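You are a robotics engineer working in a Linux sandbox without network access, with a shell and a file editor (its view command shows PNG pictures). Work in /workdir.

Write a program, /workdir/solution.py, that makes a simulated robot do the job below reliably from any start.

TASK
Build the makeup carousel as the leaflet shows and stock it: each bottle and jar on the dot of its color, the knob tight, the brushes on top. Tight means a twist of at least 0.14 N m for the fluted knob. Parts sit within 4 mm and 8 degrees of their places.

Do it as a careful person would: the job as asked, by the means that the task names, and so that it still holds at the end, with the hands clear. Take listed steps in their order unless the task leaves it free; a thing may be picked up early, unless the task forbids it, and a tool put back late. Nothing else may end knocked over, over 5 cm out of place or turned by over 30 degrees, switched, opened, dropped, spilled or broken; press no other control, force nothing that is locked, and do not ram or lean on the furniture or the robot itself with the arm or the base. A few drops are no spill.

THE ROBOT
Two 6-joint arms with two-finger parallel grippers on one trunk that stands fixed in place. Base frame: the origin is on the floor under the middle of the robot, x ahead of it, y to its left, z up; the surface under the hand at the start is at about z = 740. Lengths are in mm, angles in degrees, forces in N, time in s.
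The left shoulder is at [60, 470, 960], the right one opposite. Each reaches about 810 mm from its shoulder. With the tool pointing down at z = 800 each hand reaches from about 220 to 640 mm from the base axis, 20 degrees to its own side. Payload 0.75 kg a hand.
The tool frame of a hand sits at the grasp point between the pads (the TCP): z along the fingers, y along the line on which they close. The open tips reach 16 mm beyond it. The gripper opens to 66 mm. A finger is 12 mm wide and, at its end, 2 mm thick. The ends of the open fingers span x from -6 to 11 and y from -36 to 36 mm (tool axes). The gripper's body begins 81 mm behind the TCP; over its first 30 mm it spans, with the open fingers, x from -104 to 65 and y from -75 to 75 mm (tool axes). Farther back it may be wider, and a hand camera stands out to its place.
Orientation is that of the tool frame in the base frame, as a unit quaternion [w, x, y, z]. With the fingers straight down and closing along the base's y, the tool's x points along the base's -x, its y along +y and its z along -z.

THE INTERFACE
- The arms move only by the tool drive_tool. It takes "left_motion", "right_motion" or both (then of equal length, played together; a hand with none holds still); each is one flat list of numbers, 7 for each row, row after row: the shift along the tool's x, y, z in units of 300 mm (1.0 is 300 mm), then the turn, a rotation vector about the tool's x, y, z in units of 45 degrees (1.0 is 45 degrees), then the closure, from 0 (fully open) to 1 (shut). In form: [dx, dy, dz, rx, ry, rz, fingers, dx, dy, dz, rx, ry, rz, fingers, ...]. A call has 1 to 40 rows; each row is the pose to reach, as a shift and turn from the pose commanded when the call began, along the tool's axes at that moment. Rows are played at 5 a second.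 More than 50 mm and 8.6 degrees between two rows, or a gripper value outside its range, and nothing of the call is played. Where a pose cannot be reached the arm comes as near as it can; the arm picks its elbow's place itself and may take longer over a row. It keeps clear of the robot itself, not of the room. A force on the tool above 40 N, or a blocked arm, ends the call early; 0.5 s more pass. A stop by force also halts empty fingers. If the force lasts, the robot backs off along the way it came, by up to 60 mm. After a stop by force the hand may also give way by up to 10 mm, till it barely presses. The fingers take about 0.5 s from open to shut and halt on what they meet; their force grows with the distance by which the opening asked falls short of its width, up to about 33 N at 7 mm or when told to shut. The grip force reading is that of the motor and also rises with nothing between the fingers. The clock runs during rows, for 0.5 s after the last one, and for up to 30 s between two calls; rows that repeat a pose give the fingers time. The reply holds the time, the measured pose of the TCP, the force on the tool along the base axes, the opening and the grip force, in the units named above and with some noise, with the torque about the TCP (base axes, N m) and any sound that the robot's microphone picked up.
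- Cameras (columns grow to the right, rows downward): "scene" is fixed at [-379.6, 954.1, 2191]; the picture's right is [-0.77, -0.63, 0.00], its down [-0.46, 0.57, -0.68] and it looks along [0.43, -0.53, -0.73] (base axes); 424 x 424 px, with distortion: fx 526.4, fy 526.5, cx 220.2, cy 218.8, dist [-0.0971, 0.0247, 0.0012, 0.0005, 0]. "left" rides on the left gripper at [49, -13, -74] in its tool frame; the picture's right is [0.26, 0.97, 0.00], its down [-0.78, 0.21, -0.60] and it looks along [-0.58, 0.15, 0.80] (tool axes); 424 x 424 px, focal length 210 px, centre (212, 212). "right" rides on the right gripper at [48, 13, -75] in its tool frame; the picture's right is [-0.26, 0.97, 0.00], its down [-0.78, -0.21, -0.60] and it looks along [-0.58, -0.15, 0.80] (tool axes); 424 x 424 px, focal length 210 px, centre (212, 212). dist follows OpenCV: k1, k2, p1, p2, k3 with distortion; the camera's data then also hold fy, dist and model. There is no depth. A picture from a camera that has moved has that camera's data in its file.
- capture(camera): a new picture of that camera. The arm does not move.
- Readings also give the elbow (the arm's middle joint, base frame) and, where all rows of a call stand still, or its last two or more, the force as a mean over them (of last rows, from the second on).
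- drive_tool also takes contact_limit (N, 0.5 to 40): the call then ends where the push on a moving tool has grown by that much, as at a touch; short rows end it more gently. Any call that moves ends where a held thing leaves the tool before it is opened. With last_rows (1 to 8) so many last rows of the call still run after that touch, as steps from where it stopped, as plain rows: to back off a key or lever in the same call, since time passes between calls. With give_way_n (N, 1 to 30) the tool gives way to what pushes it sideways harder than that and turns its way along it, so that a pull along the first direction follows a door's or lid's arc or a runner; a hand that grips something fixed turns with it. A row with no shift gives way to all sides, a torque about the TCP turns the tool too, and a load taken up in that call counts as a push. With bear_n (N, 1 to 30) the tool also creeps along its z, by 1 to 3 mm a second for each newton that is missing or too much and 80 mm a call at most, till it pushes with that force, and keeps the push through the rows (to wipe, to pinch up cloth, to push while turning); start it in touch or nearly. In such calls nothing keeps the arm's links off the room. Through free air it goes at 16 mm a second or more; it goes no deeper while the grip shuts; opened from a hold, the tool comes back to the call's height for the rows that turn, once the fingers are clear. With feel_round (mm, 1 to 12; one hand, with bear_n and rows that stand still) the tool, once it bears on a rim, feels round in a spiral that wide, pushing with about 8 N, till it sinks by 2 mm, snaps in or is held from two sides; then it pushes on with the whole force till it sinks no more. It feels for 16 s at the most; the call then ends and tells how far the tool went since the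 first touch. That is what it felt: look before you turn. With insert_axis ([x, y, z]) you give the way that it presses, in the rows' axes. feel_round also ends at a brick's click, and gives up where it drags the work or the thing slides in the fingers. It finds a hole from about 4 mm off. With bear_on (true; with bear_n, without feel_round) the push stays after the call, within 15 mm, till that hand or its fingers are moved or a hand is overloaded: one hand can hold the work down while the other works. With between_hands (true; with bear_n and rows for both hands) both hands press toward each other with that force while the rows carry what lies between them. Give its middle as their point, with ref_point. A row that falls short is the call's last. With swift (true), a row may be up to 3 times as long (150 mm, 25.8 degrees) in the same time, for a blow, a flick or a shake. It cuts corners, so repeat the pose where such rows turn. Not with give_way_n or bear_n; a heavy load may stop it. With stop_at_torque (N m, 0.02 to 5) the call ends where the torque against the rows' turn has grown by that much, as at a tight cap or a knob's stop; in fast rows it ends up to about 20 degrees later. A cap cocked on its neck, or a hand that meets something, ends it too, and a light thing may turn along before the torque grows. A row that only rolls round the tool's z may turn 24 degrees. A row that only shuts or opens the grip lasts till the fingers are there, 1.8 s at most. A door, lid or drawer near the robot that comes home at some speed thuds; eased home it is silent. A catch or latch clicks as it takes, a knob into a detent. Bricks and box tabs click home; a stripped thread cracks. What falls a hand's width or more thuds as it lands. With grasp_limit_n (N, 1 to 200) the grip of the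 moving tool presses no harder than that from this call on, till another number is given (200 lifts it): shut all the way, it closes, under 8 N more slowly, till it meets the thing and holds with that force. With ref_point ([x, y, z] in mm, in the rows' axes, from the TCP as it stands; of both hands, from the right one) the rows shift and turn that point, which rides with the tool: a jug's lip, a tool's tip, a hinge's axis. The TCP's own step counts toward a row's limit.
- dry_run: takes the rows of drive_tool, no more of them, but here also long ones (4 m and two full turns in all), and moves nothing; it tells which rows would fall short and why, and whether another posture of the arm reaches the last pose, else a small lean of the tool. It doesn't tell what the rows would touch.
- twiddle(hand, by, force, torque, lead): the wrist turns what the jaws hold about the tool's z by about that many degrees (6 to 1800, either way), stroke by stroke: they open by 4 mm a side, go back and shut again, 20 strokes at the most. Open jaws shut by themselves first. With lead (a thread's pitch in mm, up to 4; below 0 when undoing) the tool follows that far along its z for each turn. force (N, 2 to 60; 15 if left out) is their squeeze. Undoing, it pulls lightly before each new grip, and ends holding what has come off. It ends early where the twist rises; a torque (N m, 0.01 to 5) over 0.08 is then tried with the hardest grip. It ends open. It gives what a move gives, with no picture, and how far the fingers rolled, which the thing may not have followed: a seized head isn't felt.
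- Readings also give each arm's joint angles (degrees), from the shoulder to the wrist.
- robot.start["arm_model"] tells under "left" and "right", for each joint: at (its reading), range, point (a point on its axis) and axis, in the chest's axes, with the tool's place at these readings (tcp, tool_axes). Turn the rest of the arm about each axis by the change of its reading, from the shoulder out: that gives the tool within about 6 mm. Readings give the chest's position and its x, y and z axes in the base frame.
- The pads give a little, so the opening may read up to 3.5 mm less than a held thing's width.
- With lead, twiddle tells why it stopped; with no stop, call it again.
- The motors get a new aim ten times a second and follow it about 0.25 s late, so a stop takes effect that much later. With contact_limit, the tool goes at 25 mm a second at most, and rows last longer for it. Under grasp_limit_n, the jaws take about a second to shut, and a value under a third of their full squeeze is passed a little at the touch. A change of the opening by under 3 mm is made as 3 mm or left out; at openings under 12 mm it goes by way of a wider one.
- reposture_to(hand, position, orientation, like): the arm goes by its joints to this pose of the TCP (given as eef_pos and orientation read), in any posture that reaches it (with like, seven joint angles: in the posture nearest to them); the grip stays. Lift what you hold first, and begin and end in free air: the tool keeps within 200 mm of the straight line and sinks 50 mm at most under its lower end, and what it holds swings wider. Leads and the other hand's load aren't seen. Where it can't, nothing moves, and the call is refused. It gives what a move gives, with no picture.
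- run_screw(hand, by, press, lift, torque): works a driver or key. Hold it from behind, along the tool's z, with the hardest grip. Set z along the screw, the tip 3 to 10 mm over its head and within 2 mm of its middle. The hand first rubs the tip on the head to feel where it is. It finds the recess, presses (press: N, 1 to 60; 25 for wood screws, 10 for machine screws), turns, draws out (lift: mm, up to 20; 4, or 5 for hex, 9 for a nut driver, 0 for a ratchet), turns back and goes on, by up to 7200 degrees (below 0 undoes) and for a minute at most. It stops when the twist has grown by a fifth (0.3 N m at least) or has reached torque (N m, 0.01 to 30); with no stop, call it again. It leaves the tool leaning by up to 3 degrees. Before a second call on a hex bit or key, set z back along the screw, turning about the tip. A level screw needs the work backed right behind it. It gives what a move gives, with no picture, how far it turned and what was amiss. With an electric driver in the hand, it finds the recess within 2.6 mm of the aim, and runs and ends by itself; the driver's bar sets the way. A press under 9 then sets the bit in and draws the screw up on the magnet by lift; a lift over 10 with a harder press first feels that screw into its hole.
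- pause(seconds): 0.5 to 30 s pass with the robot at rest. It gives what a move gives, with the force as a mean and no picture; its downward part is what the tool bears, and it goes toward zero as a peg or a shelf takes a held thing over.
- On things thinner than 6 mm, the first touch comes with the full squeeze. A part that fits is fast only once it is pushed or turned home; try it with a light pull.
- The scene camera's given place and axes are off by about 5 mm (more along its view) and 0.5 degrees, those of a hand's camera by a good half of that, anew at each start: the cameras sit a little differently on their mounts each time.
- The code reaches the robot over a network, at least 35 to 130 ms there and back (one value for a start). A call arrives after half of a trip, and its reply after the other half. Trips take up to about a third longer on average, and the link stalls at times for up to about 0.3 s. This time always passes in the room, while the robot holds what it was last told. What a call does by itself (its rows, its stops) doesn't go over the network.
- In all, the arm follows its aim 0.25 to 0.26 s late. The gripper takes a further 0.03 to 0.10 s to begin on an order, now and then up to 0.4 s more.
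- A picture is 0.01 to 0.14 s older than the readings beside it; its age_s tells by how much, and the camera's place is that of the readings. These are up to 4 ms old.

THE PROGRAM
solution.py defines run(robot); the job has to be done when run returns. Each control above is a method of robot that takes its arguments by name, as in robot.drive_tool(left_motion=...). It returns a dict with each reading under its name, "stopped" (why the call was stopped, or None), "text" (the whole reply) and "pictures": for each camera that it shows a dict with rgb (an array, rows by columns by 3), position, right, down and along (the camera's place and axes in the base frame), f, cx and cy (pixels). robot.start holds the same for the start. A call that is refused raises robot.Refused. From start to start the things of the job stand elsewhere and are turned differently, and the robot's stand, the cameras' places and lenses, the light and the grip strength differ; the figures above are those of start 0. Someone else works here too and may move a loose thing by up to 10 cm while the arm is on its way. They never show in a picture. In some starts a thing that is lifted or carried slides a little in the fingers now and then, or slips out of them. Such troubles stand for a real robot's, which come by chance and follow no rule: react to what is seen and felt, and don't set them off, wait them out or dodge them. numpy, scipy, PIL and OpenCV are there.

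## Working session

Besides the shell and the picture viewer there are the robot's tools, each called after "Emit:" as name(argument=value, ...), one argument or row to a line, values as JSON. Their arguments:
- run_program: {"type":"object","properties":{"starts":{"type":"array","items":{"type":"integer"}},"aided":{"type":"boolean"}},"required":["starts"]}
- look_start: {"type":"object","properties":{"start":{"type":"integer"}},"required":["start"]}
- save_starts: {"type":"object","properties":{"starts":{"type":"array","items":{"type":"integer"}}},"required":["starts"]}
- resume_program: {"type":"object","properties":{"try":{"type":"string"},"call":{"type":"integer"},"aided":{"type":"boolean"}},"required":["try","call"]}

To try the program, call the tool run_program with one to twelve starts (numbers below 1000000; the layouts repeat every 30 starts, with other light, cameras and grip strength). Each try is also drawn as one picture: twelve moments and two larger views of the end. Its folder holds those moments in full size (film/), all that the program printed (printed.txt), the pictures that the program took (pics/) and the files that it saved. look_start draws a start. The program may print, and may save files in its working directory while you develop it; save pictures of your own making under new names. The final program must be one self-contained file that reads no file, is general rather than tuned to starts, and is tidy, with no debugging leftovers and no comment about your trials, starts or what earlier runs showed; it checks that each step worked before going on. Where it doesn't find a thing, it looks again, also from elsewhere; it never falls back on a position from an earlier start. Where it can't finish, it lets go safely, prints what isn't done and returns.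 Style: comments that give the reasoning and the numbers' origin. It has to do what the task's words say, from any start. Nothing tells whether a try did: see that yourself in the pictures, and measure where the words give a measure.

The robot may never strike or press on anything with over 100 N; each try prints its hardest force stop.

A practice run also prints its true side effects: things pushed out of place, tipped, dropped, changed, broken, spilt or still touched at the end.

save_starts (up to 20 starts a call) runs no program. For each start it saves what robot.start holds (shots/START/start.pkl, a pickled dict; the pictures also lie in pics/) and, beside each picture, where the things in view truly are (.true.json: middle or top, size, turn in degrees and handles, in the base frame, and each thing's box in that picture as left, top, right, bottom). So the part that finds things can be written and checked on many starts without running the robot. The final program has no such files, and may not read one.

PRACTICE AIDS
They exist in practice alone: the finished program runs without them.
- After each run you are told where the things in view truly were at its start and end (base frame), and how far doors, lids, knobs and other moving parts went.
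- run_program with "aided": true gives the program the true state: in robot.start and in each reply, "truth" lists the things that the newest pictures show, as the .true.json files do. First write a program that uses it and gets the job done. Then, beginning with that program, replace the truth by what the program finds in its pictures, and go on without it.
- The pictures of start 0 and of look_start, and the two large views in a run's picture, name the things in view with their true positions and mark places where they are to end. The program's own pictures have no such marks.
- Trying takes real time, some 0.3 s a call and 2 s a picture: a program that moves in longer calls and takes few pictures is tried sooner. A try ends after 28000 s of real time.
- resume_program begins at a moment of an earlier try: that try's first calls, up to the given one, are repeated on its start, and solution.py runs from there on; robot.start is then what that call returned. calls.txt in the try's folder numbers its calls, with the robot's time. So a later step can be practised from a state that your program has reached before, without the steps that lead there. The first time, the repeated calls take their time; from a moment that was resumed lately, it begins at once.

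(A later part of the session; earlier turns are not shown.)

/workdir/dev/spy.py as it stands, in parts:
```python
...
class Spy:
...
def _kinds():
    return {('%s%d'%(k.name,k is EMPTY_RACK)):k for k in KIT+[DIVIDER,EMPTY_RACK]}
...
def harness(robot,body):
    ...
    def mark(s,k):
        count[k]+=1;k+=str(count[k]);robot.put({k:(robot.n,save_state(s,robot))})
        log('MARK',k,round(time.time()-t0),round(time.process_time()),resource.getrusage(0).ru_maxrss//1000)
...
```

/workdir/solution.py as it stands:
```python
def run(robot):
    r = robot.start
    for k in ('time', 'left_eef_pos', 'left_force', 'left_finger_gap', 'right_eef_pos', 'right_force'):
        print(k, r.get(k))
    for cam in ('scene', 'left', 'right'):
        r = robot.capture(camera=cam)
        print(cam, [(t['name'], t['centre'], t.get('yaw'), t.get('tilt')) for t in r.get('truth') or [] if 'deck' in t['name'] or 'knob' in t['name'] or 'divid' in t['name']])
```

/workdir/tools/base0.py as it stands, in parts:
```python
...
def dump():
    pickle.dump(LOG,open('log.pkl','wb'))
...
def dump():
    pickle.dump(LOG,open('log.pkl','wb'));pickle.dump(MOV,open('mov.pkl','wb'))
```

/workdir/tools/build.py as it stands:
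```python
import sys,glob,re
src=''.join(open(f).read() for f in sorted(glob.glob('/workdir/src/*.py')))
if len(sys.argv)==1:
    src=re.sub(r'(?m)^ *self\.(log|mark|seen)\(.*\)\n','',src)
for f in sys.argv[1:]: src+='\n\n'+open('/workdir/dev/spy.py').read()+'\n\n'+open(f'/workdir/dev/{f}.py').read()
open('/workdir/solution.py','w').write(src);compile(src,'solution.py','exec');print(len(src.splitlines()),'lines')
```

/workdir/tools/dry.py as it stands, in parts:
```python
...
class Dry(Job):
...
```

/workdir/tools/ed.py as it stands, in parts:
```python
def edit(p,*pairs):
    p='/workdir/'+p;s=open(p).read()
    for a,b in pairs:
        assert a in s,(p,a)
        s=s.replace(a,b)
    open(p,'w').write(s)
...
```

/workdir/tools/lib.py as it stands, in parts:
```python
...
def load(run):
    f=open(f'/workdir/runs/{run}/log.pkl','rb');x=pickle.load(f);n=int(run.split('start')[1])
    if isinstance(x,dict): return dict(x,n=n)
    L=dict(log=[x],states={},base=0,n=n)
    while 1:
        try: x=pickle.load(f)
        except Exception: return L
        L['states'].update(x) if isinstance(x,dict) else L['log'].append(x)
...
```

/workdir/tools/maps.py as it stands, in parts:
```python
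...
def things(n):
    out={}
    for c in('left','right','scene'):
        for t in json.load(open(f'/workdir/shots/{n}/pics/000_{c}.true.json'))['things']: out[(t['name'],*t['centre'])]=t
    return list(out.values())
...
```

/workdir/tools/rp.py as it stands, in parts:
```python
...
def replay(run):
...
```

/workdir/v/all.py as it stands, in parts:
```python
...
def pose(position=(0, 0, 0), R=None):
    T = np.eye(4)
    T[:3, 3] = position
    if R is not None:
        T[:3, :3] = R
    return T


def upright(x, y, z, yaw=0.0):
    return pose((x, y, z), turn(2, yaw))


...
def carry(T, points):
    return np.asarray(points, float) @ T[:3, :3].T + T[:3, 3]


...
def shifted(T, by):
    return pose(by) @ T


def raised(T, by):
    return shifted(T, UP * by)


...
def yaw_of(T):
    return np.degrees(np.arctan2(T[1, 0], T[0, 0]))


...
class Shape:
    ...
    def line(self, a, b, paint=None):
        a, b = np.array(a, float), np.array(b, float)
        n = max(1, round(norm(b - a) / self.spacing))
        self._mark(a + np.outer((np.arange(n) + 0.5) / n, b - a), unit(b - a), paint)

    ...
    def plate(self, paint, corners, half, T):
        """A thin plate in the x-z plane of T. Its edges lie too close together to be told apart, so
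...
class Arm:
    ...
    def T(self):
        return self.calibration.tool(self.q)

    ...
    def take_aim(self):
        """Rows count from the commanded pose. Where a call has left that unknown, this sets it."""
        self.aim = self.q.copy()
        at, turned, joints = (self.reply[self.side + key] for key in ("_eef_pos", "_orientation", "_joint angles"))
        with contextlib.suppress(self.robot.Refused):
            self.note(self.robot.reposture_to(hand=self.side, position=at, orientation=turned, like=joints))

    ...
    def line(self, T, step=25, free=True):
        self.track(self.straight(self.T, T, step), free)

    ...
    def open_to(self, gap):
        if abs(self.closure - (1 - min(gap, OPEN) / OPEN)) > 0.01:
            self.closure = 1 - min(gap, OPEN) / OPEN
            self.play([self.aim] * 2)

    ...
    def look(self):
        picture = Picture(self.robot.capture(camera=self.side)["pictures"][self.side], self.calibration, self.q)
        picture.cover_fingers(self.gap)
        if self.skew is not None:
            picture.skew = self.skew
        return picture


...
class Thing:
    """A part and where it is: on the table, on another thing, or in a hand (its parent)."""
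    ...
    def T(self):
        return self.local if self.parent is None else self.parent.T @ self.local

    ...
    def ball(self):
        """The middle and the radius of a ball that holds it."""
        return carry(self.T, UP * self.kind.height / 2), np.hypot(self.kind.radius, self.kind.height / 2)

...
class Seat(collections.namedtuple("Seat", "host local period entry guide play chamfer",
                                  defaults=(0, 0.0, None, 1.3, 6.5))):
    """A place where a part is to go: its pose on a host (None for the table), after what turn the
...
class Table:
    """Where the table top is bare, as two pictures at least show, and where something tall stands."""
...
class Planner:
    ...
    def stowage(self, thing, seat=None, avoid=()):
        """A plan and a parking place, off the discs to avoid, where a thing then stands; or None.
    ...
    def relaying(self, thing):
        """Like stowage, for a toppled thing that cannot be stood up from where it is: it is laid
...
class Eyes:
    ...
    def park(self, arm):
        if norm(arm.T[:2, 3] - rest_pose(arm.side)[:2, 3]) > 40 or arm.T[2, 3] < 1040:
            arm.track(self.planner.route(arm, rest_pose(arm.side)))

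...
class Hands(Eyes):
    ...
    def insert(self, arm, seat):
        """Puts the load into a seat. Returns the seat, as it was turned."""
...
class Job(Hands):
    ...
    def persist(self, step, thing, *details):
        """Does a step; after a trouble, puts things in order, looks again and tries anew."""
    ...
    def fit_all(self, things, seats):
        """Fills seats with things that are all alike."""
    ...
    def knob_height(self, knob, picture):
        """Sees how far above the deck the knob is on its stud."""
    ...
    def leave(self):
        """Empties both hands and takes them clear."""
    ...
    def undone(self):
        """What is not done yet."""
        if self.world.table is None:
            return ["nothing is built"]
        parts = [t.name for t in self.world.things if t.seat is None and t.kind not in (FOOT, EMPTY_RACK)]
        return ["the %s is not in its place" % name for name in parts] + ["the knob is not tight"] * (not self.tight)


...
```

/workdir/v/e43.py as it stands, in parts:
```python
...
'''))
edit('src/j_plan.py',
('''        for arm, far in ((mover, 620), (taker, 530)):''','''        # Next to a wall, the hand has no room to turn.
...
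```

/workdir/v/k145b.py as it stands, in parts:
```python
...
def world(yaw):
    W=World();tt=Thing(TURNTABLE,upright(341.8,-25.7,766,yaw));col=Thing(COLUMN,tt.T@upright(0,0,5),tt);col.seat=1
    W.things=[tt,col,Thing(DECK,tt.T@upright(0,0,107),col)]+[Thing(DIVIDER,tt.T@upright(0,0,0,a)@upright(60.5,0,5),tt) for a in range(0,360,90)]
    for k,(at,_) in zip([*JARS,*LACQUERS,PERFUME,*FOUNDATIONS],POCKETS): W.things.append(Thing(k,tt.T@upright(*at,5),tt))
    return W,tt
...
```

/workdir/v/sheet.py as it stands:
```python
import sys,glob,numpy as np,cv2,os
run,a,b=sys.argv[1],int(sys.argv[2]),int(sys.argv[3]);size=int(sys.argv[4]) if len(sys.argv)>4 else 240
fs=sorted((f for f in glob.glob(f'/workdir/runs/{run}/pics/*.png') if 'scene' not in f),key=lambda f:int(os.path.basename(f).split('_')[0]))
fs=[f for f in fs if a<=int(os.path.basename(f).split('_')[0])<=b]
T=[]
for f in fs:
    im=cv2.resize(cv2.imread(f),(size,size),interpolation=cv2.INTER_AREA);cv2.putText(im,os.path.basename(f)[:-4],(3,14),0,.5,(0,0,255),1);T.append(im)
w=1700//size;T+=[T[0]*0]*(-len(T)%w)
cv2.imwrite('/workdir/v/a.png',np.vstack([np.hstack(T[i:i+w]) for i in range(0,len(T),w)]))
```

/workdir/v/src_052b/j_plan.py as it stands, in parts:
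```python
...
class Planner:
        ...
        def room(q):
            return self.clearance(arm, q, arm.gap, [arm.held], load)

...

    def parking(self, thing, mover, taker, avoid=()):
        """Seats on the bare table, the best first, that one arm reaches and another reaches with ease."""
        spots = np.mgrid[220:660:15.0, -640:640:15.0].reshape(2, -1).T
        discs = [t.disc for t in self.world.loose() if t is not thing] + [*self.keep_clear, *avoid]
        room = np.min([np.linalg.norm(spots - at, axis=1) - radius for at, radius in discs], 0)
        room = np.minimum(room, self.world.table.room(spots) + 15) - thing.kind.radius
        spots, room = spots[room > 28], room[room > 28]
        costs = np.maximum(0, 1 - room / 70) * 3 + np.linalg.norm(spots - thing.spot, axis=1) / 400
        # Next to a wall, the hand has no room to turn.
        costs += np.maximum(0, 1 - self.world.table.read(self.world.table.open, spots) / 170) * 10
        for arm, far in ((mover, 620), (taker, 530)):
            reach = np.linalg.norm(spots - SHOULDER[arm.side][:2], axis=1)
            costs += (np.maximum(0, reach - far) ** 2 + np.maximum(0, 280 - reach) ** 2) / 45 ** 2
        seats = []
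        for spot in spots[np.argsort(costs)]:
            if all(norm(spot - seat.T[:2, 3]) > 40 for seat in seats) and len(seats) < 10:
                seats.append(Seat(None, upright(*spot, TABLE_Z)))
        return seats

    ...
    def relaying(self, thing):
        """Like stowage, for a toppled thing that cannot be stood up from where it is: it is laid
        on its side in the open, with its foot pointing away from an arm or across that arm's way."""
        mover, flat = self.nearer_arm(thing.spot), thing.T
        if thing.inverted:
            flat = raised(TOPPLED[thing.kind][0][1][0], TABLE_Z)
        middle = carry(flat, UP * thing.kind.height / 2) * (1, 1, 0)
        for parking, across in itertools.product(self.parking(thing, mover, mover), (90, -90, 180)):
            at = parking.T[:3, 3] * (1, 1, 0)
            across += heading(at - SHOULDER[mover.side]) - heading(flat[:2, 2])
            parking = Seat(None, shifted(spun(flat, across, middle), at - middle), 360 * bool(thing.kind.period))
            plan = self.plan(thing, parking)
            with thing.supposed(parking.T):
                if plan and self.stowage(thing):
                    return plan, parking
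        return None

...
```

View /workdir/v/a.png

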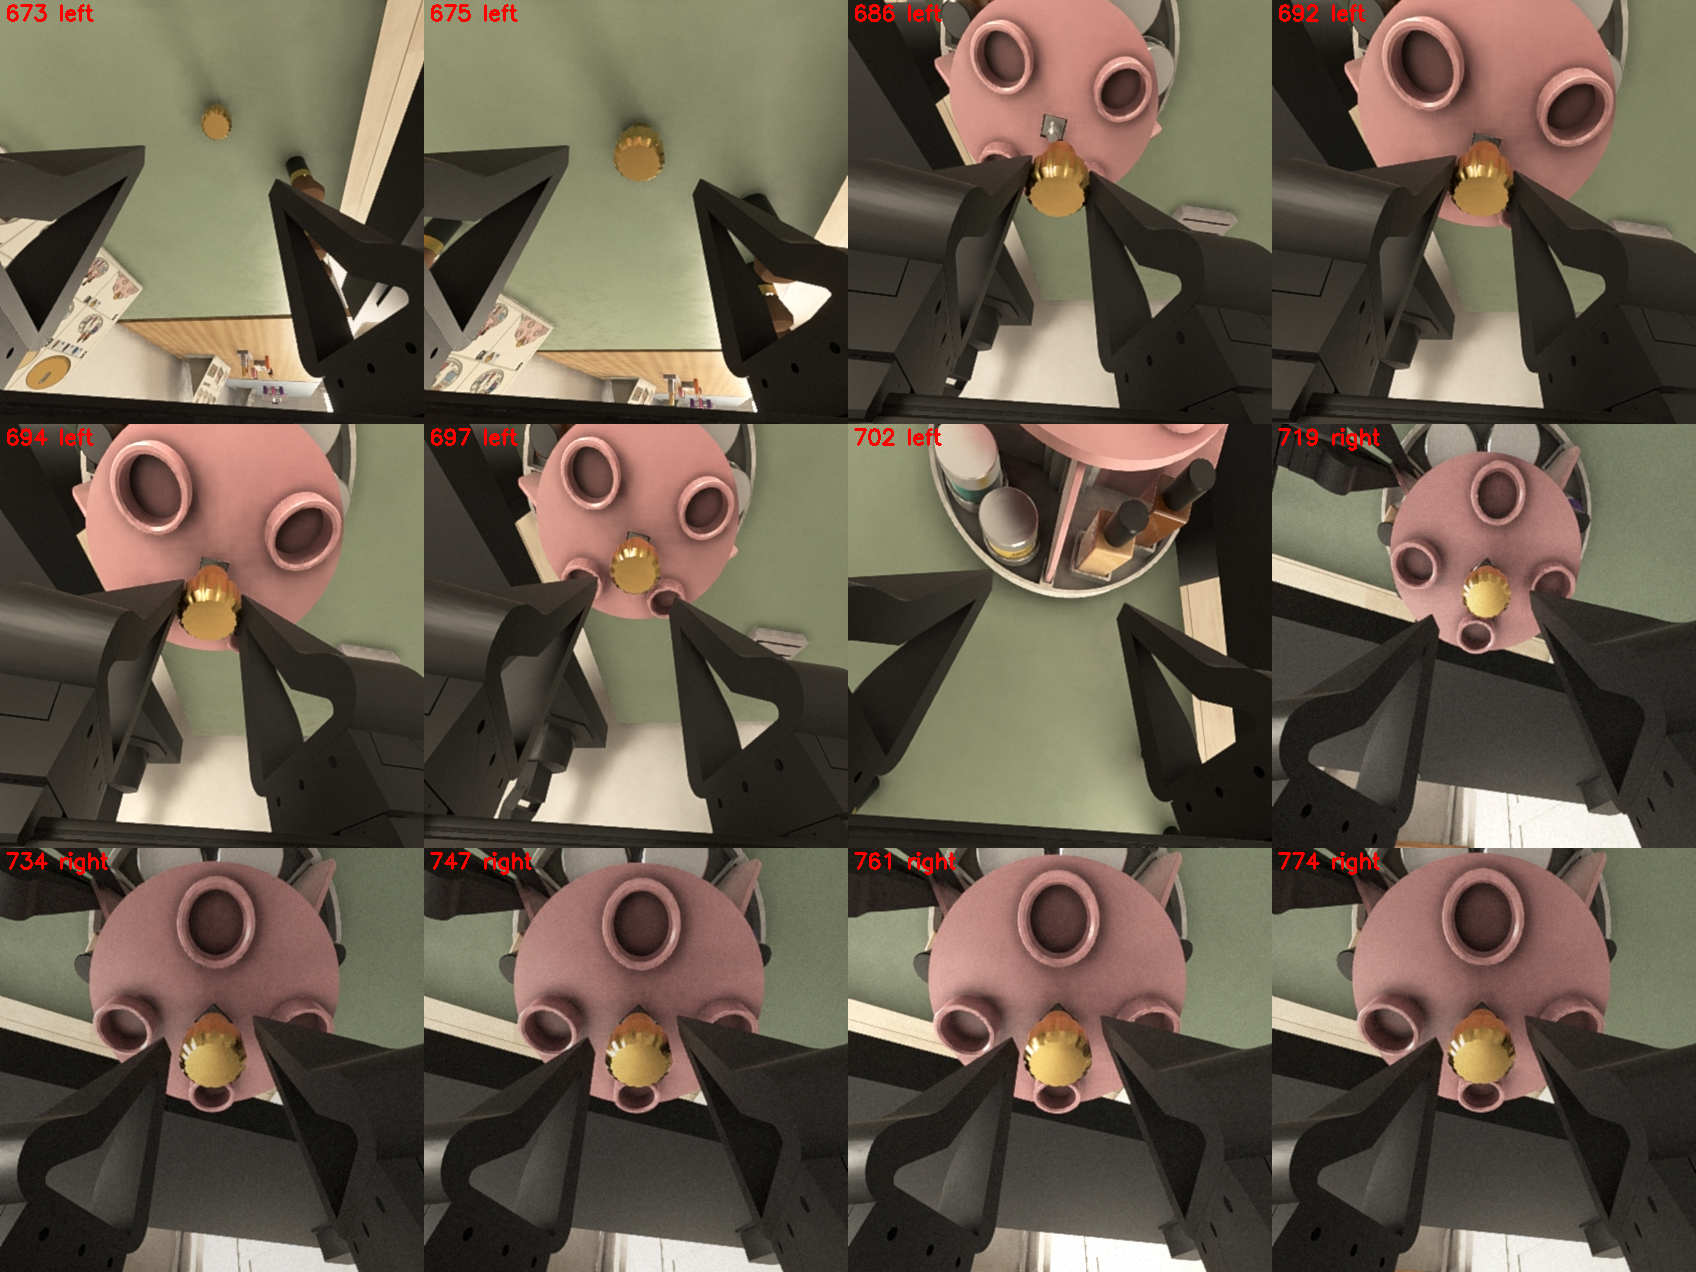

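```bash
cd /workdir && cat dev/knob.py | head -40; sed -n 680,712p runs/052_start145/calls.txt | cut -c1-160; python3 - <<'E'
import sys;sys.path.insert(0,'/workdir/tools')
from rp import *
cal,W=pickle.load(open('v/s_052_start145.pkl','rb'))
for t in W.things: print(t.name,t.T[:3,3].round(),round(yaw_of(t.T)),t.parent and t.parent.name)
print(type(cal),W.table)
E
ls runs | tail -5; cat runs/054*/printed.txt | head -30
```

```text
def run(robot):
    robot=Spy(robot);states={};t0=time.time();count=collections.Counter()
    Hands.log=lambda s,*a:None
    def mark(s,k): count[k]+=1;k+=str(count[k]);states[k]=(robot.n,save_state(s,robot) if k[:2] not in ("on","ti") else None);print('MARK',k,robot.n,round(time.time()-t0))
    Hands.mark=mark
    def text(r): return [l for l in r['text'].split('\n') if not l.startswith(('left','right','time','chest'))]
    Hands.seen=lambda s,a:None
    def knob_test(h,arm,other,seat):
        thing=arm.held;s=arm.side;deck=seat.host
        def roll(to,**kw):
            a=arm.aim.copy();b=a.copy();b[5]=to;n=1+int(abs(to-a[5])/7)
            ok=arm.play(list(np.linspace(a,b,n+1)[1:])+[b],**kw)
        def show(tag):
            r=arm.reply;other.note(r);tip=carry(inverse(seat.T)@arm.T,(0,0,0))
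            print(robot.n,tag,'aim %.1f lag %.2f'%(arm.aim[5],arm.aim[5]-arm.q[5]),'tcp',tip,'gap',arm.gap,r[s+'_grip_force'],'F',r[s+'_force'],'Tz',r[s+'_torque'][2],'other',other.T[:2,3],r['stopped'] or '',text(r) or '',[(t['centre'],t['yaw'],t['tilt']) for t in r['truth'] if t['name']=='top deck'])
        def see():
            p=arm.look();h.spot(deck,p,3);fits=[]
            for z in (0,2,4,6,8,10,12):
                thing.put(raised(seat.T,z),deck);fits.append(h.world.sight(thing,p,0,(.5,.5,2,.5,.5,5)))
            f=max(fits,key=evidence);d=offset(seat.T,p.camera@f.T);print(robot.n,'   see',d[:5],round(f.match,2),[round(f.match,2) for f in fits]);return d[2]
        roll(-140);h.see_held(arm,arm.look())
        seat=seat.turned(yaw_of(thing.T)-yaw_of(seat.T));at=lambda by:h.at(arm,seat,by)
        print('in hand',offset(np.diag([1,-1,-1,1]),thing.local));local=thing.local.copy();tip=local[:3,3]
        Hands.log=lambda s,*a:print(robot.n,*a)
        h.enter(arm,seat);Hands.log=lambda s,*a:None
        for z in (6,4,2,0,-2):
            arm.line(at(z),4,free=False);show('down %d %.1f'%(z,h.height(arm,seat)))
            if h.height(arm,seat)>z+2.5: break
        z=h.height(arm,seat);p=arm.look();h.see_held(arm,p);print('seen in hand',thing.local[:3,3],tip);h.mark('on')
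        arm.play([arm.aim],grasp_limit_n=12);arm.held=None;tight=False
        for stroke in range(9):
            for a in range(-100,141,40):
                roll(a);show('turn')
                if arm.aim[5]-arm.q[5]>1.0: tight=True;break
            if tight: break
            arm.open_to(42);show('open');zs=[see()];roll(0);zs.append(see());roll(-140);zs.append(see());zs=[np.clip(np.median(zs),z-4,z+1)];z=zs[0]
            T=raised(seat.T,np.median(zs))@pose(tip*(0,0,1),np.diag([1.,-1,-1]));T=T@upright(0,0,0,offset(T,arm.T)[5])
            arm.settle(T,(0,0,8),(.8,.8,1,1,1,5),3);arm.open_to(0);show('shut')
        h.mark('tight')
        for i in range(6): roll(arm.aim[5]+1);show('on')
680 1252.7 s drive_tool
681 1252.8 s capture
682 1257.6 s drive_tool
683 1262.2 s drive_tool
684 1263.4 s drive_tool
685 1268.2 s drive_tool
686 1272.8 s drive_tool
687 1275.6 s drive_tool
688 1275.7 s capture
689 1277.2 s drive_tool
690 1279.6 s drive_tool
691 1282.0 s drive_tool
692 1283.2 s drive_tool
693 1287.9 s drive_tool
694 1292.5 s drive_tool
695 1294.9 s drive_tool
696 1296.6 s drive_tool
697 1297.7 s drive_tool
698 1298.7 s drive_tool
699 1299.7 s drive_tool
700 1300.7 s drive_tool
701 1301.7 s drive_tool
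702 1302.7 s drive_tool
703 1303.8 s drive_tool
704 1305.6 s drive_tool
705 1305.7 s capture
706 1308.6 s drive_tool
707 1309.6 s drive_tool
708 1310.9 s drive_tool
709 1312.3 s drive_tool
710 1313.7 s drive_tool
711 1315.1 s drive_tool
712 1316.5 s drive_tool
052_start147
052_start148
052_start149
053_start145
054_start145
time 1305.7
left_eef_pos [250.5, 14.8, 818.7]
left_force [-2.0, 4.3, 2.8]
left_finger_gap 2.8
right_eef_pos [344.2, -18.0, 964.4]
right_force [-3.2, -6.1, -1.7]
scene [('divider', [402.0, -48.0, 821.0], -21.0, 0), ('divider', [288.0, -4.0, 821.0], 159.0, 0), ('divider', [365.0, 32.0, 821.0], 69.0, 0), ('divider', [321.0, -83.0, 821.0], -111.0, 0), ('top deck', [344.0, -21.0, 887.0], -94.0, 6)]
left [('divider', [402.0, -48.0, 821.0], -21.0, 0), ('divider', [288.0, -4.0, 821.0], 159.0, 0), ('divider', [365.0, 32.0, 821.0], 69.0, 0), ('divider', [321.0, -83.0, 821.0], -111.0, 0), ('top deck', [344.0, -21.0, 887.0], -94.0, 6)]
right [('divider', [402.0, -48.0, 821.0], -21.0, 0), ('divider', [288.0, -4.0, 821.0], 159.0, 0), ('divider', [365.0, 32.0, 821.0], 69.0, 0), ('divider', [321.0, -83.0, 821.0], -111.0, 0), ('top deck', [344.0, -21.0, 887.0], -94.0, 6)]Traceback (most recent call last):
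  File "<stdin>", line 4, in <module>
AttributeError: 'bytes' object has no attribute 'things'
```

```bash
cd /workdir && python3 - <<'E'
import sys;sys.path.insert(0,'/workdir/tools')
from rp import *
x=pickle.load(open('v/s_052_start145.pkl','rb'));print([type(a) for a in x])
import io
class U(pickle.Unpickler):
    def persistent_load(s,k): return globals()[k[6:]] if k.startswith('class ') else _kinds()[k]
W=U(io.BytesIO(x[1])).load()
W=getattr(W,'world',W)
for t in W.things: print(t.name,t.T[:3,3].round(),round(yaw_of(t.T)),t.parent and t.parent.name)
print(x[0],W.table, vars(x[0]['left']))
E
grep -n "true\|centre" runs/052_start145/*.txt | head -5; ls runs/052_start145; cat runs/052_start145/printed.txt
```

```text
[<class 'dict'>, <class 'bytes'>]
calls.txt
film
film.png
pics
printed.txt
solution.py
Try 1 with the teal jar: the teal jar slipped out of the fingers.
Try 1 with the brush: the brush does not sit right.
Try 2 with the brush: the brush is not where it was.
Try 3 with the brush: the brush is not where it was.
Try 4 with the brush: the brush is not where it was.
Try 5 with the brush: the brush is not where it was.
Try 6 with the brush: the fingers missed the brush.
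Try 7 with the brush: the fingers missed the brush.
Giving up: the brush would not go into its place.
Not done: the brush is not in its place.Traceback (most recent call last):
  File "<stdin>", line 7, in <module>
  File "<stdin>", line 6, in persistent_load
NameError: name '_kinds' is not defined
```

```bash
cd /workdir && python3 - <<'E'
import sys;sys.path.insert(0,'/workdir/tools')
from rp import *
import lib,io
x=pickle.load(open('v/s_052_start145.pkl','rb'))
class U(pickle.Unpickler):
    def persistent_load(s,k): return None if k=='robot' else globals()[k[6:]] if k.startswith('class ') else lib._kinds()[k]
W=U(io.BytesIO(x[1])).load()
print(type(W))
for t in W.things: print(t.name,t.T[:3,3].round(),round(yaw_of(t.T)),t.parent and t.parent.name)
print(x[0],W.table, vars(x[0]['left']))
E
cat src/f_cal.py | sed -n 1,45p
```

```text
# --------------------------------------------------------------------------- calibration

class Calibration:
    """How an arm truly lies, given its readings.

    The values are six joint offsets, six flex rates (degrees per N m of weight) and the camera's
    displacement on its mount. Their spreads follow from the stated errors: some degrees at the
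    fingertips, and a good half of 5 mm and 0.5 degrees for the mount.
    """
    SPREAD = np.array([1.5, 0.7, 1.0, 3.0, 1.5, 1.5, 1e-3, 0.04, 0.2, 0.3, 0.3, 1e-3, 4, 3, 5, 0.3, 0.3, 0.3])

    def __init__(self, side):
        self.side = side
        self.values = np.zeros(18)
        self.sag = 0.0   # how much lower the hand lies near the table than the values have it

    def true_joints(self, q):
        return q + self.values[:6] + self.values[6:12] * gravity_load(self.side, q)

    def tool(self, q):
        return raised(chain(self.side, self.true_joints(q))[0], -self.sag)

    def mount(self):
        return nudge(self.values[12:]) @ camera_mount(self.side)

    def reading_for(self, T):
        """The joint readings at which the tool truly lies at T, or None."""
        q = solve_joints(self.side, raised(T, self.sag))
        if q is None:
            return None
        rough = q - self.values[:6]
        return rough - self.values[6:12] * gravity_load(self.side, rough)

    def sensitivity(self, q):
        """The camera's nudge, in the tool's frame, for a unit of each value."""
        J = jacobian(self.side, self.true_joints(q))
        return np.hstack([J, J * gravity_load(self.side, q), np.eye(6)])


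# What a camera saw: the arm's calibration and joint readings, a key for the part (None for the
# arm's own fingers), and the part's fit in the camera's frame.
Sighting = collections.namedtuple("Sighting", "calibration q key fit")
ON_TABLE = (300, 300, 0.4, 0.2, 0.2, 60)   # spreads of a part that stands on the table
Traceback (most recent call last):
  File "<stdin>", line 7, in <module>
TypeError: 'NoneType' object cannot be interpreted as an integer
```

```bash
cd /workdir && cat > v/mk145.py <<'E'
import sys;sys.path.insert(0,'/workdir/tools')
from rp import *
h,P,err=replay('052_start145');print(err)
W=h.world
for t in W.things: print(t.name,t.T[:3,3].round(),round(yaw_of(t.T)),t.parent and t.parent.name)
cal={a.side:a.calibration for a in h.arms}
pickle.dump(dict(cal={s:(c.values,c.sag) for s,c in cal.items()},table=(W.table.bare,W.table.open),things=[(t.kind.name,t.T) for t in W.things]),open('v/w145.pkl','wb'))
E
python3 v/mk145.py; python3 v/sheet.py 052_start145 670 706 400 | tail -3
```

```text
turntable [405. 417. 740.] 9 None
foot [449. 110. 740.] 6 None
deck [564. -84. 740.] 11 None
rack [ 548. -351.  740.] 157 None
perfume [ 286. -386.  740.] 58 None
purple lacquer [394. -77. 740.] -14 None
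red lacquer [ 386. -158.  740.] -12 None
yellow jar [ 419. -217.  740.] -1 None
teal jar [ 434. -414.  740.] 4 None
brown foundation [ 308. -120.  740.] 41 None
tan foundation [222. -77. 740.] 68 None
brush [228. 552. 740.] 15 None
brush [236. 319. 740.] 0 None
brush [220. 459. 740.] -15 None
brush [214. 395. 740.] -6 None
glide ring [266.  64. 740.] -1 None
column [285. 166. 740.] 61 None
knob [ 304. -244.  740.] -1 None
divider [ 532. -390.  744.] 157 rack
divider [ 543. -364.  744.] -23 rack
divider [ 554. -338.  744.] 157 rack
divider [ 565. -312.  744.] -23 rack
```

View /workdir/runs/052_start145/film.png

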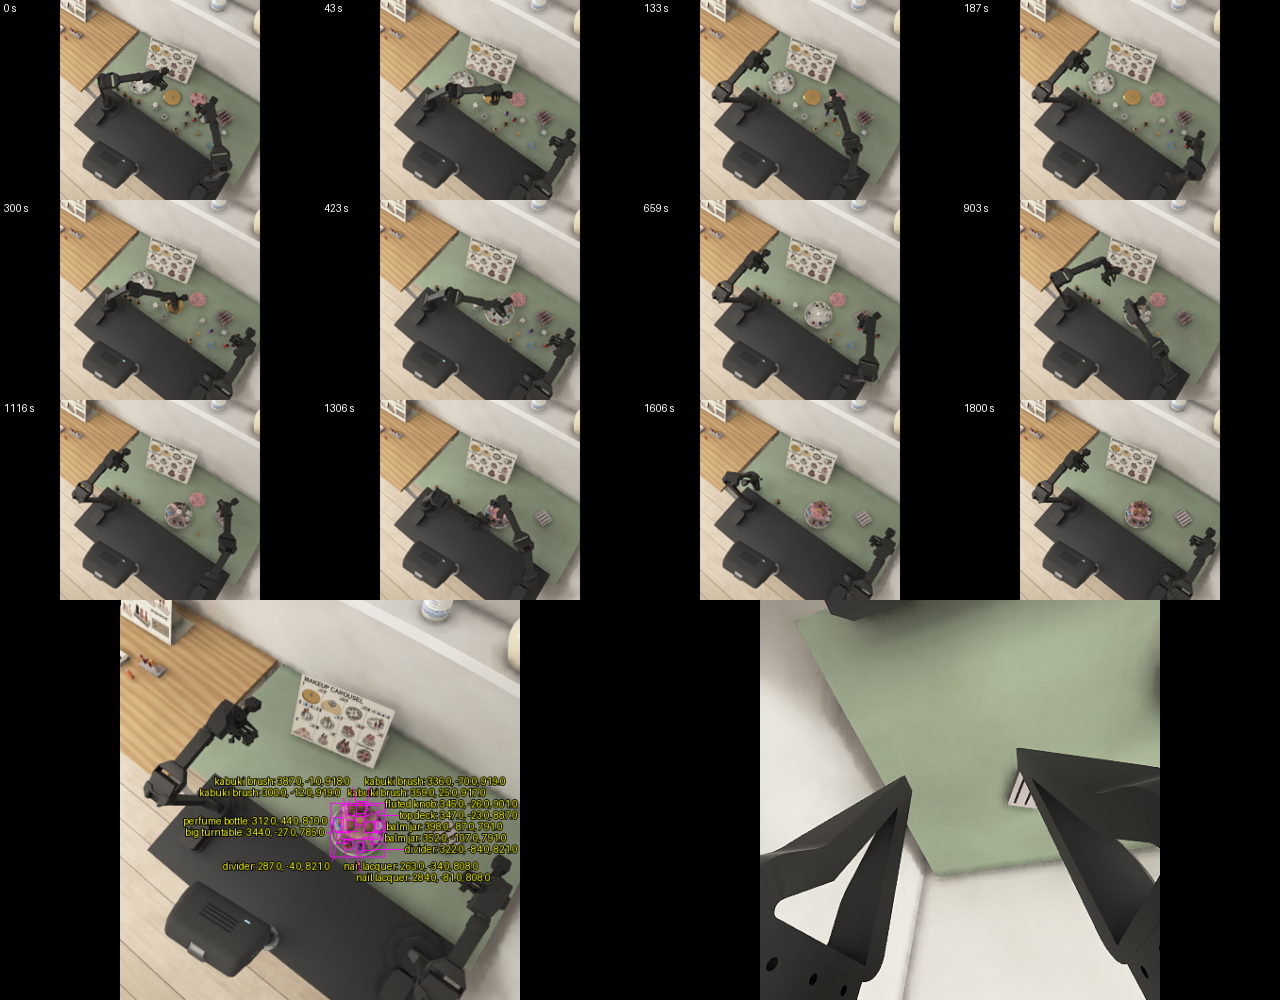

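```bash
cd /workdir && cat > dev/r145.py <<'E'
def run(robot):
    def body(robot):
        d=pickle.load(open('/workdir/v/w145.pkl','rb'));job=Job(robot);W=job.world
        for a in job.arms: a.calibration.values,a.calibration.sag=d['cal'][a.side]
        W.table=Table.__new__(Table);W.table.bare,W.table.open=d['table']
        def add(kind,seat):
            t=Thing(kind,seat.T,seat.host);t.seat=seat;W.things.append(t);return t
        foot=Thing(FOOT,upright(341.8,-25.7,740));W.things=[foot]+[Thing(BRUSH,T) for n,T in d['things'] if n=='brush']+[Thing(EMPTY_RACK,T) for n,T in d['things'] if n=='rack']
        add(RING,Seat(foot,upright(0,0,14),0,37,foot,2.6));tt=add(TURNTABLE,Seat(foot,upright(0,0,26,248),90,25,foot,2.6))
        for kind,(at,_) in zip([*JARS,*LACQUERS,PERFUME,*FOUNDATIONS],POCKETS): add(kind,Seat(tt,upright(*at,FLOOR),kind.period,14,tt))
        col=add(COLUMN,Seat(tt,upright(0,0,FLOOR),90,32,tt))
        for yaw in range(0,360,90): add(DIVIDER,Seat(tt,upright(0,0,0,yaw)@upright(60.5,0,FLOOR),360,100,tt,chamfer=3.5))
        deck=add(DECK,Seat(col,upright(0,0,102),90,5,tt));knob=add(KNOB,Seat(deck,upright(0,0,DECK_FLOOR+THREAD),0,7.2,deck))
        job.planner.keep_clear=[(foot.spot,TURNTABLE.radius+25)]
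        left,right=job.arms;left.closure=1.0;right.closure=1-right.gap/OPEN;seat=deck.seat
        for a in job.arms: a.take_aim()
        try: job.knob_height(knob,right.look())
        except Trouble as e: print(e)
        right.line(raised(right.T,45),12);job.park(right)
        left.open_to(BRACE_GAP);left.line(left.T@pose((0,0,-70)),10)
        job.persist(job.tighten,knob,seat);job.mark('tight')
        job.fit_all(W.all(BRUSH),[Seat(deck,upright(*at,DECK_FLOOR),0,13,deck,chamfer=4.5) for at in CUPS])
        job.leave();print(job.undone())
    harness(robot,body)
E
python3 tools/build.py r145
```

```text
2819 lines
```

Emit:
resume_program(
  try="052_start145",
  call=705,
  aided=true,
)

```text
start 145: the program ran to its end; ended at 1855 s after 348 calls; force stops 0; side effects: none; picture: runs/055_start145/film.png
truly, at the start (base frame, mm): carousel foot middle [450.0, 112.0, 766.0], turned -99.0 degrees; glide ring middle [267.0, 64.0, 746.0], turned 59.0 degrees; big turntable middle [404.0, 418.0, 759.0], turned 9.0 degrees; nail lacquer middle [389.0, -158.0, 777.0], turned -52.0 degrees; nail lacquer middle [396.0, -77.0, 777.0], turned -125.0 degrees; balm jar middle [439.0, -413.0, 760.0], turned -60.0 degrees; balm jar middle [422.0, -216.0, 760.0], turned -85.0 degrees; foundation bottle middle [225.0, -78.0, 781.0], turned 158.0 degrees; foundation bottle middle [311.0, -121.0, 781.0], turned -47.0 degrees; perfume bottle middle [290.0, -386.0, 779.0], turned -122.0 degrees; grooved column middle [285.0, 167.0, 801.0], turned 61.0 degrees; divider middle [568.0, -310.0, 794.0], turned -23.0 degrees; divider middle [557.0, -336.0, 794.0], turned 157.0 degrees; divider middle [547.0, -362.0, 794.0], turned -23.0 degrees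; divider middle [536.0, -387.0, 794.0], turned 157.0 degrees; top deck middle [566.0, -81.0, 750.0], turned -79.0 degrees
truly, at the end (base frame, mm): big turntable middle [345.0, -26.0, 785.0], turned -111.0 degrees; nail lacquer middle [265.0, -35.0, 808.0], turned -153.0 degrees; nail lacquer middle [286.0, -81.0, 808.0], turned 170.0 degrees; balm jar middle [354.0, -107.0, 791.0], turned 96.0 degrees; balm jar middle [400.0, -86.0, 791.0], turned 162.0 degrees; perfume bottle middle [312.0, 44.0, 810.0], turned 68.0 degrees; grooved column middle [346.0, -27.0, 832.0], turned 159.0 degrees; divider middle [289.0, -5.0, 821.0], turned 159.0 degrees; divider middle [323.0, -84.0, 821.0], turned -111.0 degrees; top deck middle [345.0, -26.0, 883.0], turned -111.0 degrees; kabuki brush middle [326.0, 18.0, 914.0], turned 93.0 degrees; kabuki brush middle [301.0, -46.0, 914.0], turned -95.0 degrees; kabuki brush middle [366.0, -71.0, 914.0], turned 11.0 degrees; kabuki brush middle [389.0, -6.0, 914.0], turned -51.0 degrees; fluted knob middle [346.0, -27.0, 897.0], turned 150.0 degrees; divider holder middle [552.0, -349.0, 750.0], turned -23.0 degrees
3 the deck has come off its boss
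348 []
```

```bash
cd /workdir; head -40 runs/055_start145/log.txt | cut -c1-150
```

```text
3 deck? 0.49 0.9 [-2.83  0.7   5.88  0.68 -5.17 17.37]
3 SAY the deck has come off its boss
9 plan deck right 0.0 0
16 spot deck [ 0.38 -1.17  0.05  0.39] 0.9 0.66
18 spot deck [-0.3  -0.12  0.03  0.07] 0.94 0.55
22 grip 30.5 [ 0.54  1.2   1.73 -0.34 -0.01  0.34]
26 held right [ 0.12  0.18  0.6   0.18 -2.71  1.36] 0.97 0.32
26 rocked [ 0.25 -0.07  0.9  -0.98 -0.63  0.57] 0.82 0.1
26 lie [ 1.14 -1.31  2.82  2.61  2.92 -1.64] 1.2 [-0.1, 2.1, 6.9]
28 held right [ 0.06  0.15  0.28  0.61 -1.41  1.01] 0.93 0.32
28 rocked [-0.3   0.08  0.96 -1.27 -1.13 -0.14] 0.79 0.1
28 lie [ 2.03 -1.85  3.18  3.86  4.81 -2.03] 1.7 [-1.1, -0.4, 10.6]
30 held right [-0.06  0.09  0.26  0.31 -0.36  0.18] 0.94 0.33
30 spot turntable [-0.06  0.1   0.27  0.13] 0.76 0.1
33 held right [ 0.03  0.02  0.1   0.13 -0.37  0.1 ] 0.94 0.33
33 rocked [ 0.21  0.05  0.99 -1.15 -1.2   0.27] 0.81 0.1
33 lie [ 1.92 -1.64  1.6   1.59  1.89 -0.54] 1.7 [1.3, 2.6, 6.0]
34 lowered -2 [-0.    0.31  2.16  0.15  0.32  0.11] [-7.2, -11.6, 0.8]
38 spot turntable [ 0.36  0.25  0.26 -0.11] 0.77 0.11
38 after [ 0.26  0.18  2.4  -0.28  0.1  -0.01] 0.92 0.48
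45 spot turntable [-0.42 -0.55  0.17  0.03] 0.78 0.14
49 brace 2.8 30.0
60 friction 0.032
62 knob 6.3 1.0 2.4
65 twist -107 0.04
66 twist -64 0.06
67 twist -21 0.05
68 twist 22 0.03
69 twist 65 0.04
70 twist 108 0.0
71 twist 151 0.08
76 knob 5.5 0.98 2.0
80 twist -107 0.04
81 twist -64 0.01
82 twist -21 0.05
83 twist 22 0.04
84 twist 65 0.07
85 twist 69 0.03
86 twist 112 0.01
87 twist 155 0.05
```

```bash
cd /workdir/tools && cat > cov.py <<'E'
"""where on an empty table a lying thing can be taken, whatever its heading"""
from dry import *
kind={'column':COLUMN,'found':FOUNDATIONS[0],'brush':BRUSH,'knob':KNOB}[sys.argv[1]]
j=Dry(29);w=j.world;th=w.one(kind);w.things=[th];th.tried=[]
rest=TOPPLED[kind][0][1][0]
for y in (-450,-290,-150):
    row=[]
    for x in (235,270,310,350,400):
        s=''
        for a in range(0,360,45):
            T=upright(0,0,TABLE_Z,a)@rest;m=carry(T,UP*kind.height/2);th.put(shifted(T,(x-m[0],y-m[1],0)))
            s+='S' if j.planner.stowage(th) else 'r' if j.planner.relaying(th) else '.'
        row.append('%d:%s'%(x,s))
    print(y,*row,flush=True)
E
(timeout 500 python3 cov.py column > /tmp/c1.txt 2>&1 & timeout 500 python3 cov.py found > /tmp/c2.txt 2>&1; wait); cat /tmp/c1.txt /tmp/c2.txt
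```

```text
Traceback (most recent call last):
  File "/workdir/tools/cov.py", line 12, in <module>
    s+='S' if j.planner.stowage(th) else 'r' if j.planner.relaying(th) else '.'
              ~~~~~~~~~~~~~~~~~^^^^
  File "/workdir/v/all.py", line 1911, in stowage
    for parking in self.parking(thing, mover, taker, avoid):
                   ~~~~~~~~~~~~^^^^^^^^^^^^^^^^^^^^^^^^^^^^
  File "/workdir/v/all.py", line 1891, in parking
    room = np.min([np.linalg.norm(spots - at, axis=1) - radius for at, radius in discs], 0)
ValueError: zero-size array to reduction operation minimum which has no identity
Traceback (most recent call last):
  File "/workdir/tools/cov.py", line 12, in <module>
    s+='S' if j.planner.stowage(th) else 'r' if j.planner.relaying(th) else '.'
              ~~~~~~~~~~~~~~~~~^^^^
  File "/workdir/v/all.py", line 1911, in stowage
    for parking in self.parking(thing, mover, taker, avoid):
                   ~~~~~~~~~~~~^^^^^^^^^^^^^^^^^^^^^^^^^^^^
  File "/workdir/v/all.py", line 1891, in parking
    room = np.min([np.linalg.norm(spots - at, axis=1) - radius for at, radius in discs], 0)
ValueError: zero-size array to reduction operation minimum which has no identity
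```

```bash
cd /workdir/tools && sed -i 's/w.things=\[th\];/w.things=[th,Thing(FOOT,upright(500,300,740))];/' cov.py && (timeout 400 python3 cov.py column > /tmp/c1.txt 2>&1 & timeout 400 python3 cov.py found > /tmp/c2.txt 2>&1; wait); cat /tmp/c1.txt /tmp/c2.txt
```

```text
-450 235:SS.rrr.S 270:SSSrrrSS 310:SSSSrrSS 350:SSSSrSSS 400:SSSSrSSS
-290 235:SS.rrr.S 270:SSSSSrSS 310:SSSSSrSS 350:SSSSSrSS 400:SSSSSrSS
-150 235:SS.rrr.S 270:SSSSSrSS 310:SSSSSrSS 350:SSSSSrSS 400:SSSSSrSS
-450 235:SSSrrrSS 270:SSSrrrSS 310:SSSSrrSS 350:SSSSrSSS 400:SSSSrSSS
-290 235:SSSrrrSS 270:SSSSrrSS 310:SSSSrrSS 350:SSSSSSSS 400:SSSSSSSS
-150 235:SSSrrrSS 270:SSSSrrSS 310:SSSSSrSS 350:SSSSSSSS 400:SSSSSSSS
```

```bash
cd /workdir && python3 - <<'E'
import sys;sys.path.insert(0,'tools')
from ed import *
edit('src/j_plan.py',
('''    def parking(self, thing, mover, taker, avoid=()):
        """Seats on the bare table, the best first, that one arm reaches and another reaches with ease."""
        spots = np.mgrid[220:660:15.0, -640:640:15.0].reshape(2, -1).T
''','''    def parking(self, thing, mover, taker, avoid=(), lying=False):
        """Seats on the bare table, the best first, that one arm reaches and another reaches with ease."""
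        # A hand that slants toward a lying thing needs more room from the robot's plate.
        spots = np.mgrid[295 if lying else 220:660:15.0, -640:640:15.0].reshape(2, -1).T
'''),
('''        room = np.minimum(room, self.world.table.room(spots) + 15) - thing.kind.radius
''','''        room = np.minimum(room, self.world.table.room(spots) + 15) - max(thing.kind.radius, lying * thing.ball[1] - 15)
'''),
('itertools.product(self.parking(thing, mover, mover), (90, -90, 180))','itertools.product(self.parking(thing, mover, mover, lying=True), (90, -90, 180))'))
E
cat runs/052_start149/printed.txt; ls runs/052_start149/pics | grep -v json | tr '\n' ' ' | cut -c1-2500; (cd tools; timeout 550 python3 lie.py 0 4 > /tmp/l0.txt 2>&1 & cd /workdir/tools; timeout 550 python3 lie.py 1 4 > /tmp/l1.txt 2>&1; wait); cut -c1-250 /tmp/l0.txt /tmp/l1.txt
```

```text
Try 1 with the column: the left hand has come down on something.
Try 2 with the column: the column slipped out of the fingers.
Try 3 with the column: there was no way to move the column.
Try 4 with the column: the column is not where it was.
Try 5 with the column: there was no way to move the column.
Try 6 with the column: there was no way to move the column.
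Try 7 with the column: there was no way to move the column.
Giving up: the column would not go into its place.
Not done: the deck is not in its place; the brush is not in its place; the brush is not in its place; the brush is not in its place; the brush is not in its place; the column is not in its place; the knob is not in its place; the divider is not in its place; the divider is not in its place; the divider is not in its place; the divider is not in its place; the knob is not tight.
000_left.png 000_right.png 000_scene.png 007_left.png 011_left.png 013_left.png 017_left.png 020_left.png 022_left.png 025_left.png 029_left.png 031_left.png 036_right.png 040_right.png 042_right.png 046_right.png 049_right.png 051_right.png 054_right.png 058_right.png 060_right.png 068_left.png 071_left.png 081_left.png 091_left.png 093_left.png 103_left.png 113_right.png 116_right.png 128_right.png 131_right.png 134_right.png 136_right.png 144_right.png 148_right.png 155_right.png 158_right.png 165_left.png 168_left.png 170_left.png 185_left.png 191_left.png 193_left.png 198_left.png 201_left.png 204_left.png 208_left.png 214_right.png 218_right.png 221_right.png 223_right.png 234_right.png 241_right.png 244_right.png 247_right.png 251_right.png 253_right.png 264_right.png 268_right.png 272_right.png 275_right.png 279_right.png 281_right.png 293_right.png 297_right.png 300_right.png 303_right.png 309_left.png 311_left.png 324_left.png 330_left.png 333_left.png 336_left.png 343_right.png 345_right.png 356_right.png 363_right.png 366_right.png 369_right.png 373_right.png 375_right.png 384_right.png 388_right.png 390_right.png 395_right.png 398_right.png 401_right.png 405_right.png 407_right.png 416_right.png 422_right.png 424_right.png 429_right.png 432_right.png 435_right.png 442_left.png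 444_left.png 452_left.png 463_left.png 465_left.png 468_left.png 470_left.png 479_left.png 487_left.png 490_left.png 493_left.png 495_left.png 504_left.png 508_left.png 519_right.png 522_right.png 524_right.png 528_right.png 530_right.png 540_right.png 549_right.png 551_right.png 556_right.png 558_right.png 568_right.png 577_right.png 580_right.png 584_right.png 586_right.png 597_right.png 
False 4 3 tan foundation [ 229. -513.] -69 155 >fou:r7 >fou:r7 >fou:r7 >fou:r7 ['no free way for the right arm.'] ['stow', 'set_down', 'bring', 'travel', 'route'] 29
False 28 3 red lacquer [ 269. -553.] -79 215 >lac:r1 >lac:r1 >lac:r1 >lac:r1 ['no free way for the right arm.'] ['stow', 'set_down', 'bring', 'travel', 'route'] 35
58 of 60
False 17 0 column [230. 233.] 146 340 >fou:l0 >kno:l0 >bru:l1 >fou:l0 ['there was no way to move the column.'] ['stow'] 21
59 of 60
```

```bash
cd /workdir && python3 v/sheet.py 052_start149 440 530 380 | tail -3; sed -n 440,472p runs/052_start149/calls.txt | tr '\n' ';' | cut -c1-1200
```

```text
440 859.0 s capture;441 863.8 s drive_tool;442 865.0 s drive_tool;443 865.2 s capture;444 883.5 s drive_tool;445 883.6 s capture;446 887.1 s drive_tool;447 887.2 s capture;448 888.5 s drive_tool;449 889.8 s drive_tool;450 892.4 s drive_tool;451 893.4 s drive_tool;452 895.2 s drive_tool;453 900.3 s drive_tool;454 905.0 s drive_tool;455 906.8 s drive_tool;456 907.0 s capture;457 908.7 s drive_tool;458 910.6 s drive_tool;459 912.0 s drive_tool;460 912.1 s capture;461 914.0 s drive_tool;462 915.1 s drive_tool;463 916.4 s drive_tool;464 918.9 s drive_tool;465 923.6 s drive_tool;466 927.7 s drive_tool;467 932.4 s drive_tool;468 933.9 s drive_tool;469 935.1 s drive_tool;470 935.2 s capture;471 940.0 s drive_tool;472 941.7 s drive_tool;
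```

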